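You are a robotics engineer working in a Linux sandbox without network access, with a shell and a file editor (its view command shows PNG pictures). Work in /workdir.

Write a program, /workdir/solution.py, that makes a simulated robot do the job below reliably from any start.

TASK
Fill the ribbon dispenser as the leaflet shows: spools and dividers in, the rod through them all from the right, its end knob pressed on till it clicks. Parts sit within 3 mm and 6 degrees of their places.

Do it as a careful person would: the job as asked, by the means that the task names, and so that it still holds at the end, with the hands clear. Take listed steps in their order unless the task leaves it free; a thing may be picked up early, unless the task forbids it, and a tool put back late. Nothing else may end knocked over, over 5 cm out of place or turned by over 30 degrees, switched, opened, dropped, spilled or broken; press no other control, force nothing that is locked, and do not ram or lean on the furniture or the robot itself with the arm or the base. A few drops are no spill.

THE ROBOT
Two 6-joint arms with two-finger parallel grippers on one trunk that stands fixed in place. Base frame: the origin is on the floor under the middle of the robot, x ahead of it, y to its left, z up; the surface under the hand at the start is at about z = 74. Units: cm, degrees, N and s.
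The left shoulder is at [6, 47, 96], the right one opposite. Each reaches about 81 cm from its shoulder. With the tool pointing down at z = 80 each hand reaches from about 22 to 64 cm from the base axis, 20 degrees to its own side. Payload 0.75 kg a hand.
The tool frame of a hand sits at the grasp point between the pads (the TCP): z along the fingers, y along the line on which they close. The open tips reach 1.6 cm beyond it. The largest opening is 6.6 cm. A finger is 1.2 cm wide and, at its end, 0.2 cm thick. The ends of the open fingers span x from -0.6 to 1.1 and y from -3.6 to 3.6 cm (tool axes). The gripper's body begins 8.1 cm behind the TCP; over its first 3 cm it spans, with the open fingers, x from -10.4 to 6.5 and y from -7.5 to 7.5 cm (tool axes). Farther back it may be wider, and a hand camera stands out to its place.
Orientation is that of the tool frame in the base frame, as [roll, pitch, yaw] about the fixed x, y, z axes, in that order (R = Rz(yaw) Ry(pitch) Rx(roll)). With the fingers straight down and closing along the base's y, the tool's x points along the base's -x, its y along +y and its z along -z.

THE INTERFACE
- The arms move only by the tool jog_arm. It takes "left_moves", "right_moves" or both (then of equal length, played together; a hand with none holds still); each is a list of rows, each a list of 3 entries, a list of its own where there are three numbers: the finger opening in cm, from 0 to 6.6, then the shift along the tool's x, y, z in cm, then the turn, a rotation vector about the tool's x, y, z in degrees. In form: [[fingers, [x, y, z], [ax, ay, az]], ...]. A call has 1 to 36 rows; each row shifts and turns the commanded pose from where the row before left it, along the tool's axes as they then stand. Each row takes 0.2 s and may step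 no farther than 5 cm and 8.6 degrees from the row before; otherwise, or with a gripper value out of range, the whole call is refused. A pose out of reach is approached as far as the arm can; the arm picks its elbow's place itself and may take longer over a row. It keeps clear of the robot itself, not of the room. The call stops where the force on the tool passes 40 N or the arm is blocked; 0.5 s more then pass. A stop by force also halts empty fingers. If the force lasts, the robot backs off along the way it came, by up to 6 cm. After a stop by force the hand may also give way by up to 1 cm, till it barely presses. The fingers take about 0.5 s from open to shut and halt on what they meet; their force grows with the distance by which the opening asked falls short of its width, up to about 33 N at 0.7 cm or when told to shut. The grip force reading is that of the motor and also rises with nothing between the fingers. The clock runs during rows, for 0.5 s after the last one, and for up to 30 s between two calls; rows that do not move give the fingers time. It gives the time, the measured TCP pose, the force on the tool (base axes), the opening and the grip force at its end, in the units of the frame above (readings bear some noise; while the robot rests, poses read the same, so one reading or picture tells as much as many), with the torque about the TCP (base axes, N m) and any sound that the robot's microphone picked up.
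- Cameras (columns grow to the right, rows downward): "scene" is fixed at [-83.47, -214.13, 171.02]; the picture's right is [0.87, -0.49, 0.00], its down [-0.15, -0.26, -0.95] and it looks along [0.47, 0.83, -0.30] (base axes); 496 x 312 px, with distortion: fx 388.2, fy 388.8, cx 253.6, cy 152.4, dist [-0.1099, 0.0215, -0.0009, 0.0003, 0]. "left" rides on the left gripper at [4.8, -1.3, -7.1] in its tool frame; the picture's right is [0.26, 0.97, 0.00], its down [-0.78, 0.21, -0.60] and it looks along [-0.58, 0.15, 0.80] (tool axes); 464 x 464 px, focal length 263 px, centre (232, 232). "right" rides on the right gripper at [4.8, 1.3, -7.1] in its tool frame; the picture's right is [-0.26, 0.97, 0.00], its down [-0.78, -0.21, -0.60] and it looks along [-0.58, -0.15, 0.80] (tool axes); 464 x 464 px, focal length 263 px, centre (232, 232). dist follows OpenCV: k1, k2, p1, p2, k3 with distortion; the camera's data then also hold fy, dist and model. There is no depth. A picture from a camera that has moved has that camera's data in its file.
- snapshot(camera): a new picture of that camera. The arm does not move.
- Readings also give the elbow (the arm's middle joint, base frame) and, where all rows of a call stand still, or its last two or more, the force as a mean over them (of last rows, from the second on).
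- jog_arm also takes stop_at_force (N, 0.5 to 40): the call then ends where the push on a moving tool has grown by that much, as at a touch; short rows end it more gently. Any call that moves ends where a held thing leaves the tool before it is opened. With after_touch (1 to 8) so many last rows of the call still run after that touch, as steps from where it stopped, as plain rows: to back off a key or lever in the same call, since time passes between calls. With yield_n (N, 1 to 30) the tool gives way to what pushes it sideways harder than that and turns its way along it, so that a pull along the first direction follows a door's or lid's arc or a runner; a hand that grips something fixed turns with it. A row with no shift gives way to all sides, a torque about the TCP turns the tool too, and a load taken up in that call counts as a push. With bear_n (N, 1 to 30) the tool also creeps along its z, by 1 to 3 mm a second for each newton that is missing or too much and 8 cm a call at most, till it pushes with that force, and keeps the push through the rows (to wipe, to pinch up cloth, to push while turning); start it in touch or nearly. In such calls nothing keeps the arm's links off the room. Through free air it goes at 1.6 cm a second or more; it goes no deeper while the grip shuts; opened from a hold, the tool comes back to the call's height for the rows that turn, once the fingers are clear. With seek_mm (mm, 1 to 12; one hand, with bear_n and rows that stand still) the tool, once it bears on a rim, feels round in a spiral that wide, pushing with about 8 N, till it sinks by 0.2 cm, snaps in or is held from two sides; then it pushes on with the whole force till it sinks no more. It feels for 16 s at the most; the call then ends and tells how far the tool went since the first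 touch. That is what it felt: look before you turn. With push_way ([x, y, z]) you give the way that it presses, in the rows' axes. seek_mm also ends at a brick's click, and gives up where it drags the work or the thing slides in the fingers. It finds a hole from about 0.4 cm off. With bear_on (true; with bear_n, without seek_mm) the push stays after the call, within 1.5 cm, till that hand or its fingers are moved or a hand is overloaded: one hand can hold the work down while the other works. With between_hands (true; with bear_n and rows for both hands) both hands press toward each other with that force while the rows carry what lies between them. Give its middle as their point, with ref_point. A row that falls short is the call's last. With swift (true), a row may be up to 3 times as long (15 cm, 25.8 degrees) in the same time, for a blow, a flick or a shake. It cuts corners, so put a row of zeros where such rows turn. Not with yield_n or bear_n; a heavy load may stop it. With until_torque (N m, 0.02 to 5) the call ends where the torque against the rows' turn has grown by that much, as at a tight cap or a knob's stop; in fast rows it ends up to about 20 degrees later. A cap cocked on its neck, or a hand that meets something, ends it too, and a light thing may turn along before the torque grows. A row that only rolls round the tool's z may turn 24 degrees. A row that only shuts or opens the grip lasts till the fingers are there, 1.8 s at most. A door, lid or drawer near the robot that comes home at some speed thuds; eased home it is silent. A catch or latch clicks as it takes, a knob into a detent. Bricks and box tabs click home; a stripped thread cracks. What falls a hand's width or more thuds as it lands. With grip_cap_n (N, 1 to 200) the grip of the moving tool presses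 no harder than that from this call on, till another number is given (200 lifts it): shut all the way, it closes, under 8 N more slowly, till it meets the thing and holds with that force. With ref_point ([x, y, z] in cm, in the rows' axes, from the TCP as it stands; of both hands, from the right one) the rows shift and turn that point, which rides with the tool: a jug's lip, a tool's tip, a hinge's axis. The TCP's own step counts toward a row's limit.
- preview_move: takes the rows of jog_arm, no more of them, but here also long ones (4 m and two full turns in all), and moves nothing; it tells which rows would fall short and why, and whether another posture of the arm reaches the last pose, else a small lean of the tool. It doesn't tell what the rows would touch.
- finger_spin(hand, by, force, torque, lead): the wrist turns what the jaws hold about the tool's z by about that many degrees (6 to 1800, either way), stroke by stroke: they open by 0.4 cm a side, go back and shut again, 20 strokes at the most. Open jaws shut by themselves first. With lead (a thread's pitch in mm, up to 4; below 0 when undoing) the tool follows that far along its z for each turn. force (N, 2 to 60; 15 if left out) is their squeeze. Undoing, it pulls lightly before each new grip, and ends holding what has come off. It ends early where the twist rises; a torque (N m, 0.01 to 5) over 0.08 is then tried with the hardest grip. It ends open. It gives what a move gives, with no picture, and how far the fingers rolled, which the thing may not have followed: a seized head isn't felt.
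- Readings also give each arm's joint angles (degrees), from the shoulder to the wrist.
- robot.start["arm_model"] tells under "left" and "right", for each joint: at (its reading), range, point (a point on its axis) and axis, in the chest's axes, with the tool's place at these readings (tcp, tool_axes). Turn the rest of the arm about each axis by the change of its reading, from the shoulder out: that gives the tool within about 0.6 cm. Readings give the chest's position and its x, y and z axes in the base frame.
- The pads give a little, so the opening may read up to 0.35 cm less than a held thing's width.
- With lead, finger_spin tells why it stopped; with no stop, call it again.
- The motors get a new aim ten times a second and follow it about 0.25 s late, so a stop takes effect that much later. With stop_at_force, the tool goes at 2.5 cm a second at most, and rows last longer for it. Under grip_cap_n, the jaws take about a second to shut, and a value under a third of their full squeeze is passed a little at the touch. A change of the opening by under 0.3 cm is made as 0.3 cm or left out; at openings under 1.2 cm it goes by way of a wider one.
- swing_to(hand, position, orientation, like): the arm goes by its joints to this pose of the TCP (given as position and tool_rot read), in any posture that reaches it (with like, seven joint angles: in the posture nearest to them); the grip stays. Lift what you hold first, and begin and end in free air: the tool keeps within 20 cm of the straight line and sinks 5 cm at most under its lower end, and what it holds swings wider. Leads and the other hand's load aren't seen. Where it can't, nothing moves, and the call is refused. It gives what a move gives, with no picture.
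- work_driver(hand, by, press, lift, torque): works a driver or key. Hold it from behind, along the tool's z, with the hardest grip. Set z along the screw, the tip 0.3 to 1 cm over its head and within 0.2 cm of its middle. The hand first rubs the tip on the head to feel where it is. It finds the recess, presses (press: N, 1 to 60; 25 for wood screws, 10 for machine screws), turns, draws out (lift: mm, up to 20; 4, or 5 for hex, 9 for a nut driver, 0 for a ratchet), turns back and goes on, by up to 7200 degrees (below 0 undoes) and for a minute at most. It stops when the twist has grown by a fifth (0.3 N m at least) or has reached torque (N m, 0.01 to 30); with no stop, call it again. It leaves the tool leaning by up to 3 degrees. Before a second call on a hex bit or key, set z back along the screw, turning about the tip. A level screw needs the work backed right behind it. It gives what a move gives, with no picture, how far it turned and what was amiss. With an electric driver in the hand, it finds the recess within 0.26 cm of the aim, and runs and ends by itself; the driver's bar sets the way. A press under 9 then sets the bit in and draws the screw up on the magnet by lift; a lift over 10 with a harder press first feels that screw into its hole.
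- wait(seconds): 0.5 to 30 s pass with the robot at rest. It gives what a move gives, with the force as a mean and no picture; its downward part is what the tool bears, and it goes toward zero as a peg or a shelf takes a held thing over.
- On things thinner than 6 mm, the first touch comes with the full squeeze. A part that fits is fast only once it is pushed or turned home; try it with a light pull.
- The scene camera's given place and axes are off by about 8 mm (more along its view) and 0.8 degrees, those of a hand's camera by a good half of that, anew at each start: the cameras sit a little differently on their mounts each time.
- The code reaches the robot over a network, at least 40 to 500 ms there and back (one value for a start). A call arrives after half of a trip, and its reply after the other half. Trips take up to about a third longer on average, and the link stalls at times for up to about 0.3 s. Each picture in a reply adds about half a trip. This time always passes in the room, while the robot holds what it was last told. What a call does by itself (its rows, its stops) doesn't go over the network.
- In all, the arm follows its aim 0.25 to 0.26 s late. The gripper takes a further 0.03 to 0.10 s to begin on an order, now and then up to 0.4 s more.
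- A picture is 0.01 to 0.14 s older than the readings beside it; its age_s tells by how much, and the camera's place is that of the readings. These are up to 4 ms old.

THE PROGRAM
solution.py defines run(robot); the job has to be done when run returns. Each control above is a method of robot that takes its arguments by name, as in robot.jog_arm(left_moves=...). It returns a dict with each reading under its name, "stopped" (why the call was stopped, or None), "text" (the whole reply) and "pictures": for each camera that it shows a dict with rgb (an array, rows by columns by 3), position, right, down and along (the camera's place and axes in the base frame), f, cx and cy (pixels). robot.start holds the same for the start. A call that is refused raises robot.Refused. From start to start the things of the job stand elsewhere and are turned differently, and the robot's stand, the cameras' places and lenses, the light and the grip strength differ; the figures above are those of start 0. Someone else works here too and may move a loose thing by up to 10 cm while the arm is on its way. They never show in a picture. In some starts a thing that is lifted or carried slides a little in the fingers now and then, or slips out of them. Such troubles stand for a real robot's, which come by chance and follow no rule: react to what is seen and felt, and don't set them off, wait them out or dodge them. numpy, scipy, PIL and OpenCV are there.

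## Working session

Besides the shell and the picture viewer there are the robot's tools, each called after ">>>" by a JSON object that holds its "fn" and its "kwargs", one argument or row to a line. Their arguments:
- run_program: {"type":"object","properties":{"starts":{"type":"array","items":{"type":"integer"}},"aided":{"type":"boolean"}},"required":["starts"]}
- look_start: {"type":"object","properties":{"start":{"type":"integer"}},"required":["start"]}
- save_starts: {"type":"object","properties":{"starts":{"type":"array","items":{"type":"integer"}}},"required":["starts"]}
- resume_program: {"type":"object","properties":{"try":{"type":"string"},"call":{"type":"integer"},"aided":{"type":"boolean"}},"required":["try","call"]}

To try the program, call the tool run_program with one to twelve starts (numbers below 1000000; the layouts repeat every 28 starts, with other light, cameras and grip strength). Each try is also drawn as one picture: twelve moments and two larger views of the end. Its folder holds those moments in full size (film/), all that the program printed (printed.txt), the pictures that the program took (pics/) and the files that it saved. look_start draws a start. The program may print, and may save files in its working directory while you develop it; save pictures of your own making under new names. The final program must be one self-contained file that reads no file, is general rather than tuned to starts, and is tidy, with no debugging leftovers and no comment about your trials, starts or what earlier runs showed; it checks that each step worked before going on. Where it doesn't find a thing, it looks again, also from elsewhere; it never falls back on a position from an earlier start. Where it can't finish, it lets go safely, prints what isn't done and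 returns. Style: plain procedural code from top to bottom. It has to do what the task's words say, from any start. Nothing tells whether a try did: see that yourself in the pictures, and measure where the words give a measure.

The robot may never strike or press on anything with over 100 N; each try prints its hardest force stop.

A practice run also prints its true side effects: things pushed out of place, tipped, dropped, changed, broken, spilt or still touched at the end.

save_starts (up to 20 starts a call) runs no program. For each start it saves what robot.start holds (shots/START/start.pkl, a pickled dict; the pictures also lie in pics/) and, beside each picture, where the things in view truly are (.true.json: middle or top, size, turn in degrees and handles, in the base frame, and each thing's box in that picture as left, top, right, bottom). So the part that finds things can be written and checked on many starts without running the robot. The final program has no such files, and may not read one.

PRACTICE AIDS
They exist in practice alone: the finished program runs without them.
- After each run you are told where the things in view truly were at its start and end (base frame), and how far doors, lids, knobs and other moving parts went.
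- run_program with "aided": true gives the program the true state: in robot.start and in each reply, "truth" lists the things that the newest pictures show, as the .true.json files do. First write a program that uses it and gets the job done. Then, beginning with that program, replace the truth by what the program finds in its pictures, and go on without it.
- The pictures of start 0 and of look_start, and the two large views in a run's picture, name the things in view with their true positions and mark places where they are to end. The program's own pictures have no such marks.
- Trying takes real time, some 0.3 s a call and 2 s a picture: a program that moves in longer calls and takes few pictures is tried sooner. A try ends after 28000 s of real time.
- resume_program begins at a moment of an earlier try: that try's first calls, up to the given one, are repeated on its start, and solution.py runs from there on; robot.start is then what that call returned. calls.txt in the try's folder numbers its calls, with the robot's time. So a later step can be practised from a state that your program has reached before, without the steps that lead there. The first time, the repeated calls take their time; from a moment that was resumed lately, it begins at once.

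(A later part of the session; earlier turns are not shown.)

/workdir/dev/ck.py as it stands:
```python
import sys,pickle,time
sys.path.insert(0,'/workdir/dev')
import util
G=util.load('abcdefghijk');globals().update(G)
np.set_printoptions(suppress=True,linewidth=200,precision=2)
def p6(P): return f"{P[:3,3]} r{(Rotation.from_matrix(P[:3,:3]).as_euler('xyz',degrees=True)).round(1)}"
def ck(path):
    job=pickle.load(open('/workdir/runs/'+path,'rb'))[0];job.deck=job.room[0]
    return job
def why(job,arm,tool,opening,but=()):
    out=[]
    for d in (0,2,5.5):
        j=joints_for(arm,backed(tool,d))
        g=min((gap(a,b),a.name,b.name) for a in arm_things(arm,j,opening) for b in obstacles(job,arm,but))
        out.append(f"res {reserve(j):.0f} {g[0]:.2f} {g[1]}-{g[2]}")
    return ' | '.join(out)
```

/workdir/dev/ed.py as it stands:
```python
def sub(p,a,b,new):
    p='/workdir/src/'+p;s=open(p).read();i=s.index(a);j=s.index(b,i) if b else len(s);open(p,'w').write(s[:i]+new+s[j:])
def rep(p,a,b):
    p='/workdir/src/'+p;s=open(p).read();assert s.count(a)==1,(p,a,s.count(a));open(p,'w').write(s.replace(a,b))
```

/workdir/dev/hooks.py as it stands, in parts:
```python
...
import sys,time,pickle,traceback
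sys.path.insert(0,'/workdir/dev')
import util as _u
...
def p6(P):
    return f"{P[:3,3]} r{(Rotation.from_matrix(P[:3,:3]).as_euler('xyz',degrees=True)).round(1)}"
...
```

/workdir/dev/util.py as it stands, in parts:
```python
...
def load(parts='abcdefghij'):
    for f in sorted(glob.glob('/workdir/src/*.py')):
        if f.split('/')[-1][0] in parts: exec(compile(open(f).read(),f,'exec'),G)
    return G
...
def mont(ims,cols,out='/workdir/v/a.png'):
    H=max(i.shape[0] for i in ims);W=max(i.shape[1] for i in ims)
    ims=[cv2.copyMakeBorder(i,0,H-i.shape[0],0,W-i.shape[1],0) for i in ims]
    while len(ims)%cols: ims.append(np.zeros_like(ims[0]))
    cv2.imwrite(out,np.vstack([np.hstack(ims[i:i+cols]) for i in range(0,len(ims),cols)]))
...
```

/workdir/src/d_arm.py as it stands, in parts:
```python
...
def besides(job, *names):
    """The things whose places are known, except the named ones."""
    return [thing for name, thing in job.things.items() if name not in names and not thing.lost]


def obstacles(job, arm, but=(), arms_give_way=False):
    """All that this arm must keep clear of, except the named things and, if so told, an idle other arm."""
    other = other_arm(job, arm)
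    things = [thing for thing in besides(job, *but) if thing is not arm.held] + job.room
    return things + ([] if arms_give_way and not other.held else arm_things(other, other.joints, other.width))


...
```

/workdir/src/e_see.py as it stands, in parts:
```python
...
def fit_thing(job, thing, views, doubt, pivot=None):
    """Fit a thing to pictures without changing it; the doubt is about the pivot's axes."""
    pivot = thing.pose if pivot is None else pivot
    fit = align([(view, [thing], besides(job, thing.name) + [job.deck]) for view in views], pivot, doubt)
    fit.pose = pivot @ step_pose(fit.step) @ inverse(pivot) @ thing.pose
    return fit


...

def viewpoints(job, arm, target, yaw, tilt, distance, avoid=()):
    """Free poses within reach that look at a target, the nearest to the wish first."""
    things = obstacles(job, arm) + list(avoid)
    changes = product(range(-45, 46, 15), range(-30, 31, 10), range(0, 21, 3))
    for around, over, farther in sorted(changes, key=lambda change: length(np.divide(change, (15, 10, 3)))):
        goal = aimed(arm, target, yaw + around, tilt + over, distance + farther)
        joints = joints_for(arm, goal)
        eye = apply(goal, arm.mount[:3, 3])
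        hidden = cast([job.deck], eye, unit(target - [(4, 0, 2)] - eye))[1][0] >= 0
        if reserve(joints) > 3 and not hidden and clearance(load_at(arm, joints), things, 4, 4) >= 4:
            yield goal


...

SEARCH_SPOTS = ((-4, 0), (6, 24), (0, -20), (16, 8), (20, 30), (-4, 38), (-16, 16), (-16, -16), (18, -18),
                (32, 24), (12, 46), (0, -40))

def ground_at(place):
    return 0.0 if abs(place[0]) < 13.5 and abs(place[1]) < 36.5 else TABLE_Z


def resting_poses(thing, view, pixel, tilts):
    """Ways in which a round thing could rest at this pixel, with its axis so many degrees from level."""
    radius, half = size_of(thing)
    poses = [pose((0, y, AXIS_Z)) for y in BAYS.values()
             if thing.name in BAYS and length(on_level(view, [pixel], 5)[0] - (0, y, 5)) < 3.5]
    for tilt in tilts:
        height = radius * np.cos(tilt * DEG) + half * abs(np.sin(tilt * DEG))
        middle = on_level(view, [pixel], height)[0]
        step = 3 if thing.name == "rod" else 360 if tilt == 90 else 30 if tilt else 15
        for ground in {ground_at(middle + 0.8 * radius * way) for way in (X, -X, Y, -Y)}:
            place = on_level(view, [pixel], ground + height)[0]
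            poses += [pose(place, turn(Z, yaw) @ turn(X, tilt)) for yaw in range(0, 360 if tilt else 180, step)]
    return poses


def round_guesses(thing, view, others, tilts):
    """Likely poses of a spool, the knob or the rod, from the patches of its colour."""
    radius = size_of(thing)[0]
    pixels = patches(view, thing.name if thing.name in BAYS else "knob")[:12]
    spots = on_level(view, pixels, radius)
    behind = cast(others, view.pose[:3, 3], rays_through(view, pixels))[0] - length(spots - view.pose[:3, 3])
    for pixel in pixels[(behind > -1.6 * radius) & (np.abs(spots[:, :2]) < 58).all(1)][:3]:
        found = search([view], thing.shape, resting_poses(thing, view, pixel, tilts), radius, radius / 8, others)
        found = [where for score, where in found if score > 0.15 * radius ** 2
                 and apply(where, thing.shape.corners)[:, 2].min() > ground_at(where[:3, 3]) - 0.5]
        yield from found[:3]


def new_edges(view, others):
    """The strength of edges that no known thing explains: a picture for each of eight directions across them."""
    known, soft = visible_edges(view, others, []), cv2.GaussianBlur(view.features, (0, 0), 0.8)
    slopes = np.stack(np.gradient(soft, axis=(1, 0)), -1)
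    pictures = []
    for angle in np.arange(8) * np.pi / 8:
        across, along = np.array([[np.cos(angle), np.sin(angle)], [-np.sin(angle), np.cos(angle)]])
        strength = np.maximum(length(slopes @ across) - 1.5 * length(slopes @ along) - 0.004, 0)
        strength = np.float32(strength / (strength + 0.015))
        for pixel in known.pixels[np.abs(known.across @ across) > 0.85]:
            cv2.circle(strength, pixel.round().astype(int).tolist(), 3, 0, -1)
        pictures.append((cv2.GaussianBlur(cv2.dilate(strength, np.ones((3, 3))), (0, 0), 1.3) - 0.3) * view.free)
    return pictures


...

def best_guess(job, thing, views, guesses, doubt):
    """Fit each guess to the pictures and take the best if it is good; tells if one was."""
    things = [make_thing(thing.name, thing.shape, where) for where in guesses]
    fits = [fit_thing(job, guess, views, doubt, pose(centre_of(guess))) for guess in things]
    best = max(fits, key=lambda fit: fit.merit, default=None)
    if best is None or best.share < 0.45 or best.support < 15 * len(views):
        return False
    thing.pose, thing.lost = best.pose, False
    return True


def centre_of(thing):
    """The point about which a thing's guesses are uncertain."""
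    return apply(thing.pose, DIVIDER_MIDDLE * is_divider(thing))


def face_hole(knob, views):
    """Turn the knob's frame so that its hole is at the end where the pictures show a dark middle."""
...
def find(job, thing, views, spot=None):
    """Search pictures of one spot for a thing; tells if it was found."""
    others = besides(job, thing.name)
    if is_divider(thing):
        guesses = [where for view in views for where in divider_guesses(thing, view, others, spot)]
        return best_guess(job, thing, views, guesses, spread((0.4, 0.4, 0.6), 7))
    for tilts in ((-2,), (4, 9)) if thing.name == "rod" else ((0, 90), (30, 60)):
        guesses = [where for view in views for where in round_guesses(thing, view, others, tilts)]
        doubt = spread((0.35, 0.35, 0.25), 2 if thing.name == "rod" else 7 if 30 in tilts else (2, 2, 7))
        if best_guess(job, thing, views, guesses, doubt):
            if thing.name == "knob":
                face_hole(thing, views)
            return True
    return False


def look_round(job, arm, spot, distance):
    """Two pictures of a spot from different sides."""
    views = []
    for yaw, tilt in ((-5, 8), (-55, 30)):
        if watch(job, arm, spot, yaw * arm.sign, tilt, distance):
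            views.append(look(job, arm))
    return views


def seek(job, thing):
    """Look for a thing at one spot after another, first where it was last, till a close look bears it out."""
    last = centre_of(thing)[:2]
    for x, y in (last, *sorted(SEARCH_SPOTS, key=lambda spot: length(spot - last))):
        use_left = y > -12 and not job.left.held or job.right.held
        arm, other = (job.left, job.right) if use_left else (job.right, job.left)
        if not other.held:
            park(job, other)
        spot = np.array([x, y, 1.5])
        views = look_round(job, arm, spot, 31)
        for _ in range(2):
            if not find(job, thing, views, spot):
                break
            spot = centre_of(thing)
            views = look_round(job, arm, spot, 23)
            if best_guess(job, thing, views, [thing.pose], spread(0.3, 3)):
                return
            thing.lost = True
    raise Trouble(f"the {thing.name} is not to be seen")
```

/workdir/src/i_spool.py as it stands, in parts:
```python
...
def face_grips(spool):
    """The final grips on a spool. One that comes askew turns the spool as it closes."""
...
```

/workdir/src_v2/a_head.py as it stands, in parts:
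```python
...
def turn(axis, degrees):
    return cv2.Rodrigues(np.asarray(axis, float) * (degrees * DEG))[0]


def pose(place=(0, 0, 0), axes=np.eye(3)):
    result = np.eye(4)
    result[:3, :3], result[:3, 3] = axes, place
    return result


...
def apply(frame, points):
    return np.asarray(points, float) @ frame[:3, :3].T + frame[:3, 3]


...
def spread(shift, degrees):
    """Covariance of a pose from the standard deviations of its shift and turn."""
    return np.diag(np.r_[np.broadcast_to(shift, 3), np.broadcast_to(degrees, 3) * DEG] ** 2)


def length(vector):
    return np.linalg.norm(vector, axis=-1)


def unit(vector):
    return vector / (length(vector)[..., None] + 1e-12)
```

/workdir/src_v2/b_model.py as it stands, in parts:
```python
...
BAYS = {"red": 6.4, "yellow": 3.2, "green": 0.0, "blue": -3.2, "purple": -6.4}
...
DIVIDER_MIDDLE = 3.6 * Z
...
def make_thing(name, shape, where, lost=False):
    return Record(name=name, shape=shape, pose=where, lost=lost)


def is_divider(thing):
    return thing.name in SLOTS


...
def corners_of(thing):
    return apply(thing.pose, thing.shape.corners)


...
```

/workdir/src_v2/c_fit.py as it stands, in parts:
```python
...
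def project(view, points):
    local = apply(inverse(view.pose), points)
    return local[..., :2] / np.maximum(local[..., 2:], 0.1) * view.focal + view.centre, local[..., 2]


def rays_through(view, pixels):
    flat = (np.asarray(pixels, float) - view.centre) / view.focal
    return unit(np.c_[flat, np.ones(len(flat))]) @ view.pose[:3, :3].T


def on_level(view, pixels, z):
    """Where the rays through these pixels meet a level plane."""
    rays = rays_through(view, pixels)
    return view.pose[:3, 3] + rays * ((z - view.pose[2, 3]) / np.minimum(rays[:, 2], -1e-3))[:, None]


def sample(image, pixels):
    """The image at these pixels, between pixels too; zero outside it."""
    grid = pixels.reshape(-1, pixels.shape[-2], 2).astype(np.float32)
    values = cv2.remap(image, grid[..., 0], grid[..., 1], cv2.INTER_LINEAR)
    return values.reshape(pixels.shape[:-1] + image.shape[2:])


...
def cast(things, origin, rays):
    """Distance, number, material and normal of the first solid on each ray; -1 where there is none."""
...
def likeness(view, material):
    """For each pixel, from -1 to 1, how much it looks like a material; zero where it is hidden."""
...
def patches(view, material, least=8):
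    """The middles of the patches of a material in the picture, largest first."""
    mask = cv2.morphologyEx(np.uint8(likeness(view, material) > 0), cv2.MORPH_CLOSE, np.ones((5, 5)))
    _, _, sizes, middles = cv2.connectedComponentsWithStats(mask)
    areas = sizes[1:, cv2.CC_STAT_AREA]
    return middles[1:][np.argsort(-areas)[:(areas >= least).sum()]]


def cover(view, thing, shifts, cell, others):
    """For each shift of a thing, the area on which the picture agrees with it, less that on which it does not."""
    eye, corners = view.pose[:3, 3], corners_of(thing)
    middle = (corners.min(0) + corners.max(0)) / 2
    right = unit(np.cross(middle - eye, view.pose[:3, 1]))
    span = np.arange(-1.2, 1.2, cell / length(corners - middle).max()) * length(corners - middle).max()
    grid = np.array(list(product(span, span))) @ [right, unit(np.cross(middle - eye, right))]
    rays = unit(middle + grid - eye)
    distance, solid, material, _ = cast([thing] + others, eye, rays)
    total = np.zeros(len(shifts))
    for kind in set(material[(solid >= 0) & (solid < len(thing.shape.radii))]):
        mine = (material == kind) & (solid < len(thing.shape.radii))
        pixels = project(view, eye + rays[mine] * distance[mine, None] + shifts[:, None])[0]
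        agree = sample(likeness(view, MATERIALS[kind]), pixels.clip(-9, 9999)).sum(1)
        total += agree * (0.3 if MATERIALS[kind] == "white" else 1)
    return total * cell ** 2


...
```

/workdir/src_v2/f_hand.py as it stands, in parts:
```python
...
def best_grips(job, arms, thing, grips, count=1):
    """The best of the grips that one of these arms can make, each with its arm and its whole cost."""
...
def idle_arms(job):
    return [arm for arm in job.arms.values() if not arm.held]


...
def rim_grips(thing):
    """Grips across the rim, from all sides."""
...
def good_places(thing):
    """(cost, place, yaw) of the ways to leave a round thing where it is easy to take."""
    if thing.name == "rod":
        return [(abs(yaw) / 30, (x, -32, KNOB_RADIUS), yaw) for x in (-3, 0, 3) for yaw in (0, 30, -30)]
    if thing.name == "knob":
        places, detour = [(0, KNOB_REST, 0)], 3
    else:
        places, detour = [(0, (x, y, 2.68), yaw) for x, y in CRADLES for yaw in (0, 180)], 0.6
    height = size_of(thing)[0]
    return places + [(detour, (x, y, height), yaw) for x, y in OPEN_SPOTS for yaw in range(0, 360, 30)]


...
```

View /workdir/v/a.png

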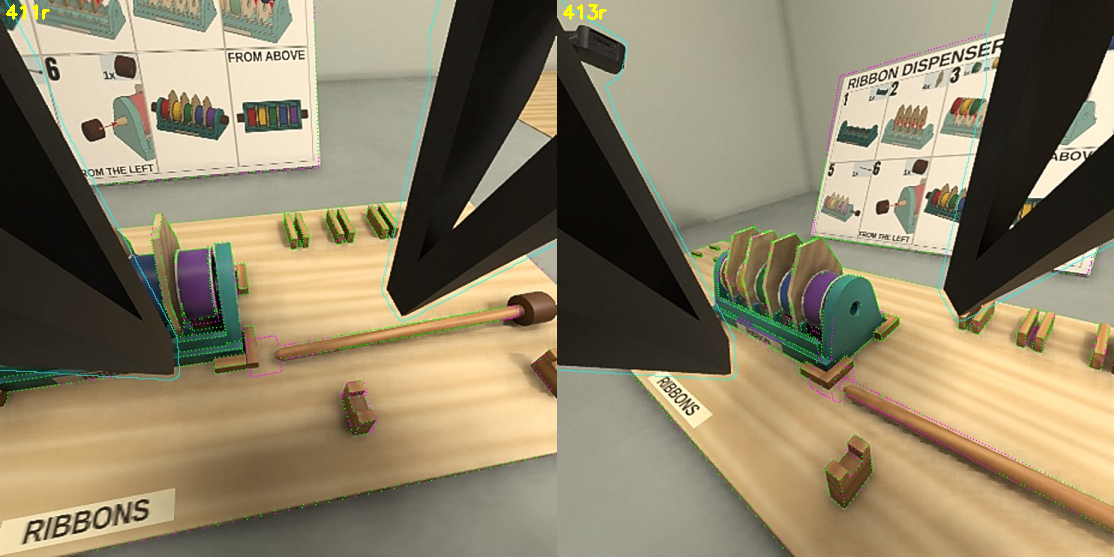

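```bash
cd /workdir/dev; cat > /tmp/e1.py <<'E'
import sys; sys.path.insert(0,'/workdir/dev')
from ed import *
rep('e_see.py','''    best = max(fits, key=lambda fit: fit.merit, default=None)
''','''    if thing.name == "rod":
        heads = [make_thing("rod", job.things["knob"].shape, fit.pose) for fit in fits]
        fits = [fit for fit, head in zip(fits, heads) if fit_thing(job, head, views, spread(0.1, 1)).share > 0.42]
    best = max(fits, key=lambda fit: fit.merit, default=None)
''')
rep('e_see.py','''unit(target - [(4, 0, 2)] - eye))[1][0] >= 0''','''unit(nearest - eye)[None])[1][0] >= 0''')
rep('e_see.py','''    things = obstacles(job, arm) + list(avoid)
''','''    things, nearest = obstacles(job, arm) + list(avoid), off_deck(job, target - (4, 0, 2), 1)
''')
rep('e_see.py','''def viewpoints(''','''def off_deck(job, place, distance):
    """The place, moved ahead if it is nearer than that to the robot's deck."""
    return np.r_[max(place[0], corners_of(job.deck)[:, 0].max() + distance), place[1:]]


def viewpoints(''')
rep('e_see.py','spot = np.array([x, y, 1.5])','spot = off_deck(job, (x, y, 1.5), 3)')
sub('e_see.py','SEARCH_SPOTS =','def ground_at','''SEARCH_SPOTS = ((-4, 0), (6, 24), (0, -20), (16, 8), (20, 30), (-4, 38), (-20, 8), (-20, 30), (-20, -16), (18, -18),
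                (32, 24), (32, 0), (12, 46), (0, -40))


''')
E
python3 /tmp/e1.py; cat > q11.py <<'E'
from q4 import *
job,name,views,spot,tr=pickle.load(open('/workdir/runs/024_start82/find269.pkl','rb'))
th=job.things[name];th.pose=pose((-17,10.35,1.6));th.lost=False
for y in (-20,-10,0,10.35,25,35):
    th.pose[1,3]=y;L=job.left if y>-12 else job.right
    out=[]
    for yaw,tilt in ((-5,8),(-55,30)):
        t=time.time();g=next(viewpoints(job,L,th.pose[:3,3],yaw*L.sign,tilt,23),None);out.append((p6(g) if g is not None else None,round(time.time()-t,1)))
    print(y,out)
    for yaw in (0,45,90):
        th.pose[:3,:3]=turn(Z,yaw);th.pose[0,3]=-19.4+(2.5 if yaw==0 else 2.55 if yaw==45 else 1.15)
        g=best_grips(job,[job.left],th,face_grips(th));r=best_grips(job,idle_arms(job),th,rim_grips(th))
        print('   ',yaw,[f'{q.arm.side} {q.cost:.1f} w{q.width} {q.tool[:3,2]}' for q in g+r])
for c in ('409','413'):
    try: job,name,views,spot,tr=pickle.load(open(f'/workdir/runs/024_start58/find{c}.pkl','rb'))
    except: continue
    th=job.things[name];t=time.time();print(find(job,th,views,spot),p6(th.pose),tr,time.time()-t)
E
python3 q11.py
```

```text
-20 [('[-16.82 -18.92  16.35] r[-180.  -12. -175.]', 0.1), ('[-18.91 -26.59  17.99] r[-180.   10.  -95.]', 0.0)]
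    0 []
    45 ['left 4.2 w2.2 [-0.54 -0.54 -0.64]']
    90 []
-10 [('[-17.81 -11.08  16.58] r[180. -12. 175.]', 0.0), ('[-20.37  -0.77  16.9 ] r[180.  20.  95.]', 0.0)]
    0 ['left 1.6 w2.2 [-0.34  0.   -0.94]']
    45 ['left 1.8 w2.2 [-0.54 -0.54 -0.64]']
    90 []
0 [('[-20.41  -0.85  16.44] r[180.  -2. 175.]', 0.0), ('[-20.98   4.45  15.69] r[180.  10. 110.]', 0.0)]
    0 ['left 1.2 w2.2 [-0.34  0.   -0.94]']
    45 ['left 1.4 w2.2 [-0.45 -0.45 -0.77]']
    90 []
10.35 [('[-20.41   9.5   16.44] r[180.  -2. 175.]', 0.0), ('[-22.69  18.71  16.9 ] r[180.  20. 110.]', 0.0)]
    0 ['left 1.1 w2.2 [-0.17  0.   -0.98]']
    45 ['left 1.3 w2.2 [-0.45 -0.45 -0.77]']
    90 ['left 2.7 w5.0 [-0.34 -0.24 -0.91]']
25 [('[-20.41  24.15  16.44] r[180.  -2. 175.]', 0.0), ('[-22.03  28.59  15.69] r[180.  10. 125.]', 0.0)]
    0 ['left 1.0 w2.2 [-0.17  0.   -0.98]', 'left 2.6 w5.0 [-0.51  0.   -0.86]']
    45 ['left 1.3 w2.2 [-0.35 -0.35 -0.87]', 'left 1.9 w5.0 [-0.56  0.25 -0.79]']
    90 ['left 1.3 w5.0 [-0.57  0.   -0.82]']
35 [('[-20.41  34.15  16.44] r[180.  -2. 175.]', 0.0), ('[-21.73  40.74  18.29] r[180.  10. 110.]', 0.0)]
    0 ['left 1.2 w2.2 [-0.34  0.   -0.94]', 'left 2.3 w5.0 [-0.51  0.   -0.86]']
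    45 ['left 1.4 w2.2 [-0.24 -0.24 -0.94]', 'left 1.5 w5.0 [-0.5   0.5  -0.71]']
    90 ['left 1.3 w5.0 [-0.57  0.   -0.82]']
False [-4.71 -9.93  1.09] r[  -0.9    0.1 -177.8] [([-4.2, -21.1, 0.8], 6.0, 92)] 292.9858844280243
```

```bash
cd /workdir/dev; cat > q12.py <<'E'
from ck import *
job,name,views,spot,tr=pickle.load(open(sys.argv[1],'rb'))
th=job.things[name];others=besides(job,name);ims=[]
for v in views:
    ims.append(np.clip(v.rgb[::-1,::-1,::-1]*1.2,0,255).astype(np.uint8).copy())
    for m in sys.argv[2:]: ims.append(np.dstack([((likeness(v,m)+1)*127).astype(np.uint8)[::-1,::-1]]*3))
    px=patches(v,'knob')[:12];sp=on_level(v,px,1.2)
    behind=cast(others,v.pose[:3,3],rays_through(v,px))[0]-length(sp-v.pose[:3,3])
    print(np.c_[sp[:,:2],behind].round(1).tolist())
util.mont(ims,len(sys.argv)-1)
E
python3 q12.py ../runs/024_start58/find409.pkl knob rod
```

```text
[[-4.6, -21.6, 1.3], [-2.9, -9.5, 0.6], [-9.2, -15.3, -0.4], [-9.4, -28.4, -0.4], [-12.3, -24.4, 1.2], [7.8, -24.1, 1.6], [8.2, -19.9, -0.2], [7.6, -28.2, -0.2], [-13.1, -20.7, 1.4], [33.8, -18.1, -8.5], [33.6, -8.4, -8.7], [33.7, -10.8, -8.7]]
[[-4.6, -29.4, 1.7], [7.9, -23.9, 0.3], [-9.2, -29.2, -0.2], [-20.8, -26.0, inf], [8.6, 12.2, -19.4], [208.2, 189.2, -256.1], [2.7, -10.6, 1.3], [-9.9, -16.5, 1.2], [-13.2, -35.4, 1.7], [44.7, 12.8, -25.2], [36.5, 18.2, -16.6], [207.3, 150.8, -234.4]]
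```

View /workdir/v/a.png

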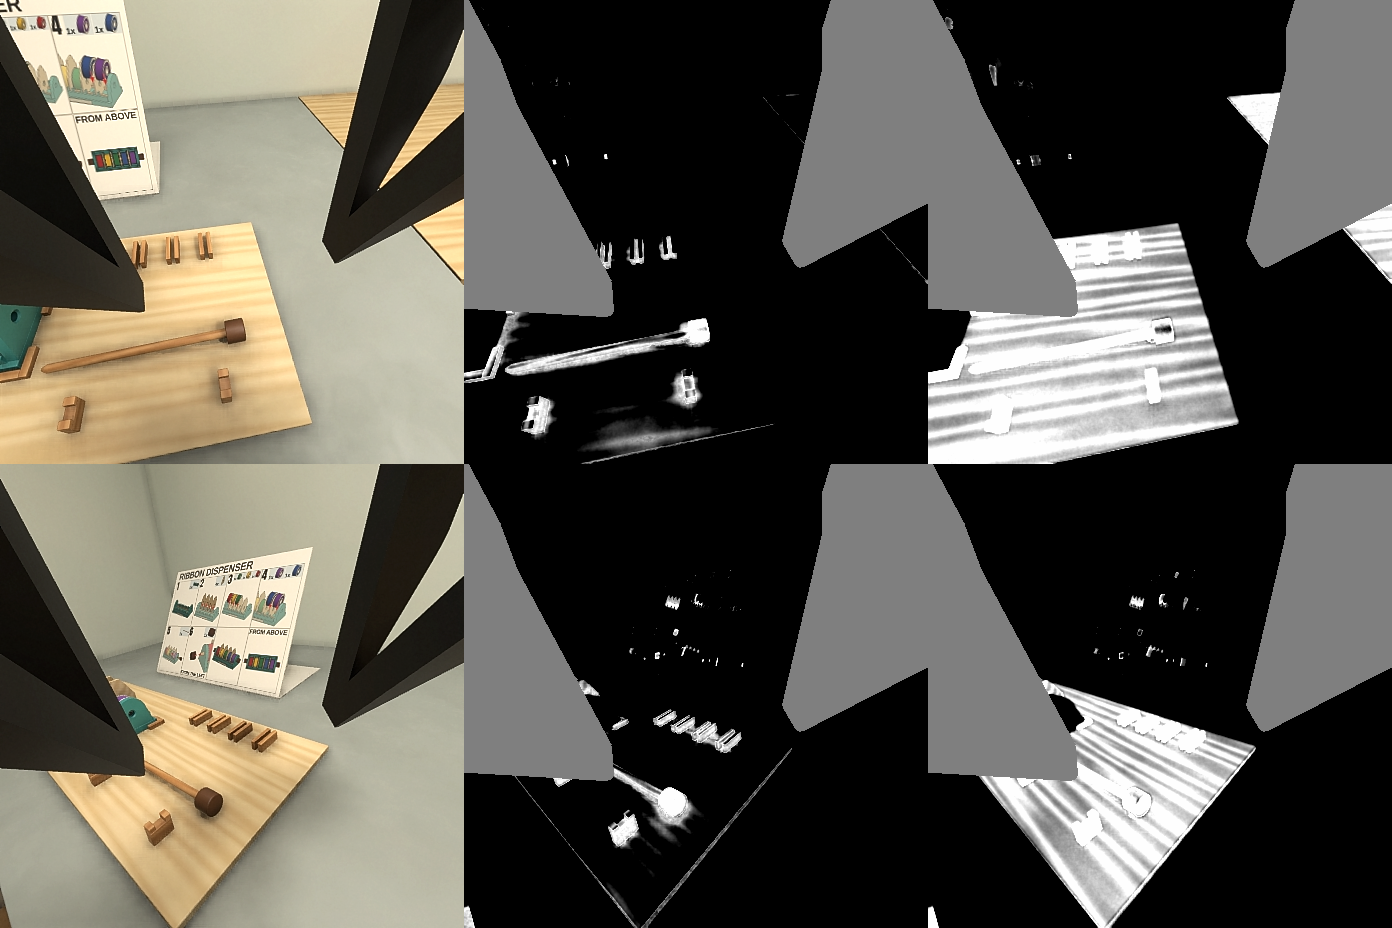

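```bash
cd /workdir/dev; cat > /tmp/e1.py <<'E'
import sys; sys.path.insert(0,'/workdir/dev')
from ed import *
rep('c_fit.py','''def cover(view''','''def blobs(view, material):
    """The middles of the solid blobs of a material in the picture, thickest first."""
    depth = cv2.GaussianBlur(likeness(view, material), (0, 0), 4.5)
    rows, columns = np.nonzero((depth == cv2.dilate(depth, np.ones((17, 17)))) & (depth > 0.1))
    return np.c_[columns, rows][np.argsort(-depth[rows, columns])]


def cover(view''')
rep('e_see.py','step = 3 if thing.name == "rod" else 360 if tilt == 90','step = 360 if tilt == 90')
rep('e_see.py','"""Likely poses of a spool, the knob or the rod, from the patches of its colour."""','"""Likely poses of a spool or a knob, from the patches of its colour."""')
rep('e_see.py','pixels = patches(view, thing.name if thing.name in BAYS else "knob")[:12]','pixels = (patches(view, thing.name) if thing.name in BAYS else blobs(view, "knob"))[:12]')
rep('e_see.py','''def new_edges(''','''def rod_guesses(job, views, others):
    """Likely poses of the rod: its head looks like the knob, and its shaft stands out from both its sides."""
    axes = np.array([turn(Z, yaw) @ turn(X, tilt) for yaw in np.arange(0, 360, 1.5) for tilt in range(-8, 17, 2)])
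    lines = np.array(list(product((0, -0.9, 0.9), range(2, 19), [0]))) @ axes.transpose(0, 2, 1)
    found = []
    for head in (where[:3, 3] for view in views for where in round_guesses(job.things["knob"], view, others, [0])):
        score = 0
        for view in views:
            pixels = project(view, head + lines)[0].clip(-9, 9999)
            middle, *sides = np.split(sample(view.features, pixels), 3, axis=1)
            seen = np.min(np.split(sample(view.free, pixels), 3, axis=1), axis=0)
            score += (length(middle - sides).min(0).clip(0, 0.3) * seen).sum(1)
        found.append((score.max(), pose(head, axes[score.argmax()])))
    return [where for _, where in sorted(found, key=lambda hit: -hit[0])[:5]]


def new_edges(''')
sub('e_see.py','def best_guess','def centre_of','''def best_guess(job, thing, views, guesses, doubt):
    """Fit each guess to the pictures and take the best if it is good and no other thing; tells if one was."""
    middle, taken = DIVIDER_MIDDLE * is_divider(thing), [centre_of(other) for other in besides(job, thing.name)]
    fits = [fit_thing(job, make_thing(thing.name, thing.shape, where), views, doubt, pose(apply(where, middle)))
            for where in guesses]
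    for fit in sorted(fits, key=lambda fit: -fit.merit)[:3]:
        parts = [fit]
        if thing.name == "rod":
            parts.append(fit_thing(job, make_thing("rod", job.things["knob"].shape, fit.pose), views, spread(0.1, 1)))
        good = all(part.share > 0.45 for part in parts) and fit.support > 15 * len(views)
        if good and length(taken - apply(fit.pose, middle)).min() > 1.2:
            thing.pose, thing.lost = fit.pose, False
            return True
    return False


''')
sub('e_see.py','    for tilts in ((-2,)','def look_round','''    if thing.name == "rod":
        return best_guess(job, thing, views, rod_guesses(job, views, others), spread(0.35, 1.5))
    for tilts, angles in (((0, 90), (2, 2, 7)), ((30, 60), 7)):
        guesses = [where for view in views for where in round_guesses(thing, view, others, tilts)]
        if best_guess(job, thing, views, guesses, spread((0.35, 0.35, 0.25), angles)):
            return True
    return False


''')
rep('e_see.py','''            if best_guess(job, thing, views, [thing.pose], spread(0.3, 3)):
                return
''','''            if best_guess(job, thing, views, [thing.pose], spread(0.3, 3)):
                if thing.name == "knob":
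                    face_hole(thing, views)
                return
''')
E
python3 /tmp/e1.py; cat > q13.py <<'E'
from ck import *
import glob
from multiprocessing import Pool
def one(p):
    job,name,views,spot,tr=pickle.load(open(p,'rb'))
    if name[:3]=='div' or not views: return None
    th=job.things[name];t=time.time();F=[];th.lost=True
    f0=G['fit_thing']
    def ft(*a):
        f=f0(*a);F.append(f);return f
    G['fit_thing']=ft
    r=find(job,th,views,spot);G['fit_thing']=f0
    b=max(F,key=lambda f:f.merit,default=None)
    if name=='knob' and r: face_hole(th,views)
    return f"{p[18:-4]} {name} {r} {time.time()-t:.0f}s "+(f"sh {b.share:.2f} sup {b.support:.0f} " if b else '')+(p6(th.pose) if r else '')+f" {tr}"
with Pool(2) as P:
    for s in P.imap(one,sorted(glob.glob(sys.argv[1]))):
        if s: print(s)
E
OMP_NUM_THREADS=1 python3 q13.py '/workdir/runs/024_start*/find*.pkl' | grep -vE 'start(66|82).*False'
```

```text
start58/find208 red True 1s sh 0.83 sup 260 [11.44 27.54  1.2 ] r[90.2 -0.1  0.6] [([11.5, 27.4, 1.1], 176.0, 90)]
start58/find306 blue True 8s sh 0.81 sup 283 [-4.94 36.6   1.12] r[70.2 -0.3  0.1] [([-4.8, 36.6, 1.0], 90.0, 78)]
start58/find361 purple True 3s sh 0.73 sup 204 [ 5.1  20.53  2.48] r[ 0.8 -0.1 64.2] [([5.1, 20.5, 2.5], 155.0, 145)]
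start58/find409 rod True 2s sh 0.77 sup 196 [ -4.17 -30.57   1.37] r[-7.2  0.  -1.4] [([-4.2, -21.1, 0.8], 6.0, 92)]
start61/find193 red True 3s sh 0.72 sup 179 [13.58 25.44  2.5 ] r[ 3.   0.1 13.6] [([13.6, 25.5, 2.4], 103.0, 65)]
start61/find213 red True 2s sh 0.77 sup 194 [ 0.89 14.46  2.51] r[  0.    0.  122.8] [([0.9, 14.5, 2.5], -147.0, 68)]
start61/find251 yellow True 2s sh 0.71 sup 169 [ 0.9  14.21  2.5 ] r[0.2 0.  0.4] [([0.9, 14.2, 2.5], 91.0, 131)]
start61/find349 purple True 2s sh 0.68 sup 197 [ 1.35 21.8   2.53] r[ 0.4 -0.  31.8] [([1.4, 21.8, 2.5], 121.0, 0)]
start61/find395 rod True 2s sh 0.74 sup 250 [ -6.41 -31.1    1.35] r[-4.5  0.1 -1.2] [([-6.3, -21.6, 0.8], 6.0, 92)]
start61/find459 knob True 2s sh 0.74 sup 81 [-6.96 15.21  1.26] r[ 0.4 -0.   0.4] [([-6.9, 15.2, 1.4], 180.0, 90)]
start67/find254 green True 2s sh 0.84 sup 292 [ 7.34 15.06  1.73] r[89.7 -1.1 -0.6] [([7.2, 15.1, 1.8], 77.0, 90)]
start67/find315 blue True 2s sh 0.86 sup 288 [12.78 26.64  1.16] r[90.2 -0.4 -0.4] [([12.8, 26.6, 1.1], -180.0, 90)]
start67/find450 knob True 3s sh 0.77 sup 78 [ 0.57 13.65  1.21] r[ 0. -0. -0.] [([0.7, 13.7, 1.2], 0.0, 90)]
start80/find218 yellow True 1s sh 0.87 sup 242 [-0.92 40.4   0.3 ] r[89.9 -0.2 -0.4] [([-0.8, 40.3, 0.2], -179.0, 90)]
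start80/find240 yellow True 5s sh 0.79 sup 236 [ 6.59 23.05  1.74] r[  76.3   -4.5 -118.2] [([6.7, 23.0, 1.6], 173.0, 77)]
start80/find367 rod True 2s sh 0.72 sup 194 [ -1.11 -30.72   1.42] r[-6.6 -0.1  0.4] [([-1.4, -21.3, 0.8], 3.0, 92)]
start80/find431 knob True 2s sh 0.72 sup 79 [-6.97 15.4   1.27] r[ 0.4 -0.   1. ] [([-7.0, 15.3, 1.4], -3.0, 90)]
start82/find209 red True 2s sh 0.91 sup 279 [17.23 27.2   0.24] r[90.  -1.3 -0.5] [([17.2, 27.2, 0.2], -147.0, 90)]
```

```bash
cd /workdir && ls && ls src dev && wc -l src/* && cat build.py
```

```text
__pycache__
all_truth.txt
ba0.py
build.py
dev
kin.py
lg.sh
mont.py
ov.py
pics
runs
shots
solution.py
src
src_v1
src_v2
start0
v
dev:
__pycache__
att.py
cams.pkl
ck.py
d2.py
dd.py
ed.py
g0.py
hooks.py
k1.py
k2.py
m1.py
m2.py
m3.py
main.py
q1.py
q10.py
q11.py
q12.py
q13.py
q2.py
q3.py
q4.py
q5.py
q6.py
q7.py
q8.py
q9.py
r1.py
r2.py
r3.py
r4.py
res.py
sp.py
sysid.py
t1.py
t10.py
t2.pkl
t2.py
t3.py
t4.py
t5.pkl
t5.py
t6.py
t7.py
t8.py
t9.py
util.py

src:
a_head.py
b_model.py
c_fit.py
d_arm.py
e_see.py
f_hand.py
g_start.py
h_divider.py
i_spool.py
j_rod.py
k_run.py
   83 src/a_head.py
  198 src/b_model.py
  289 src/c_fit.py
  370 src/d_arm.py
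  369 src/e_see.py
  263 src/f_hand.py
   81 src/g_start.py
  125 src/h_divider.py
  112 src/i_spool.py
  121 src/j_rod.py
   57 src/k_run.py
 2068 total
# usage: build.py [tail file]  -> solution.py
import sys,glob
parts=[open(f).read().rstrip('\n') for f in sorted(glob.glob('/workdir/src/*.py'))]
s='\n\n\n'.join(parts)+'\n'
for f in sys.argv[1:]: s+='\n\n'+open(f).read()
compile(s,'solution.py','exec')
open('/workdir/solution.py','w').write(s)
print(len(s.splitlines()),'lines')
import symtable,builtins
top=symtable.symtable(s,'s','exec');known={x.get_name() for x in top.get_symbols() if x.is_assigned() or x.is_imported() or x.is_namespace()}|set(dir(builtins));used=set()
def walk(t):
    for x in t.get_symbols():
        if x.is_global() and x.is_referenced():
            used.add(x.get_name())
            if x.get_name() not in known: print('UNDEFINED',x.get_name(),'in',t.get_name())
    for c in t.get_children(): walk(c)
walk(top)
if len(sys.argv)==1: print('unused:',sorted(known-used-set(dir(builtins))))
```

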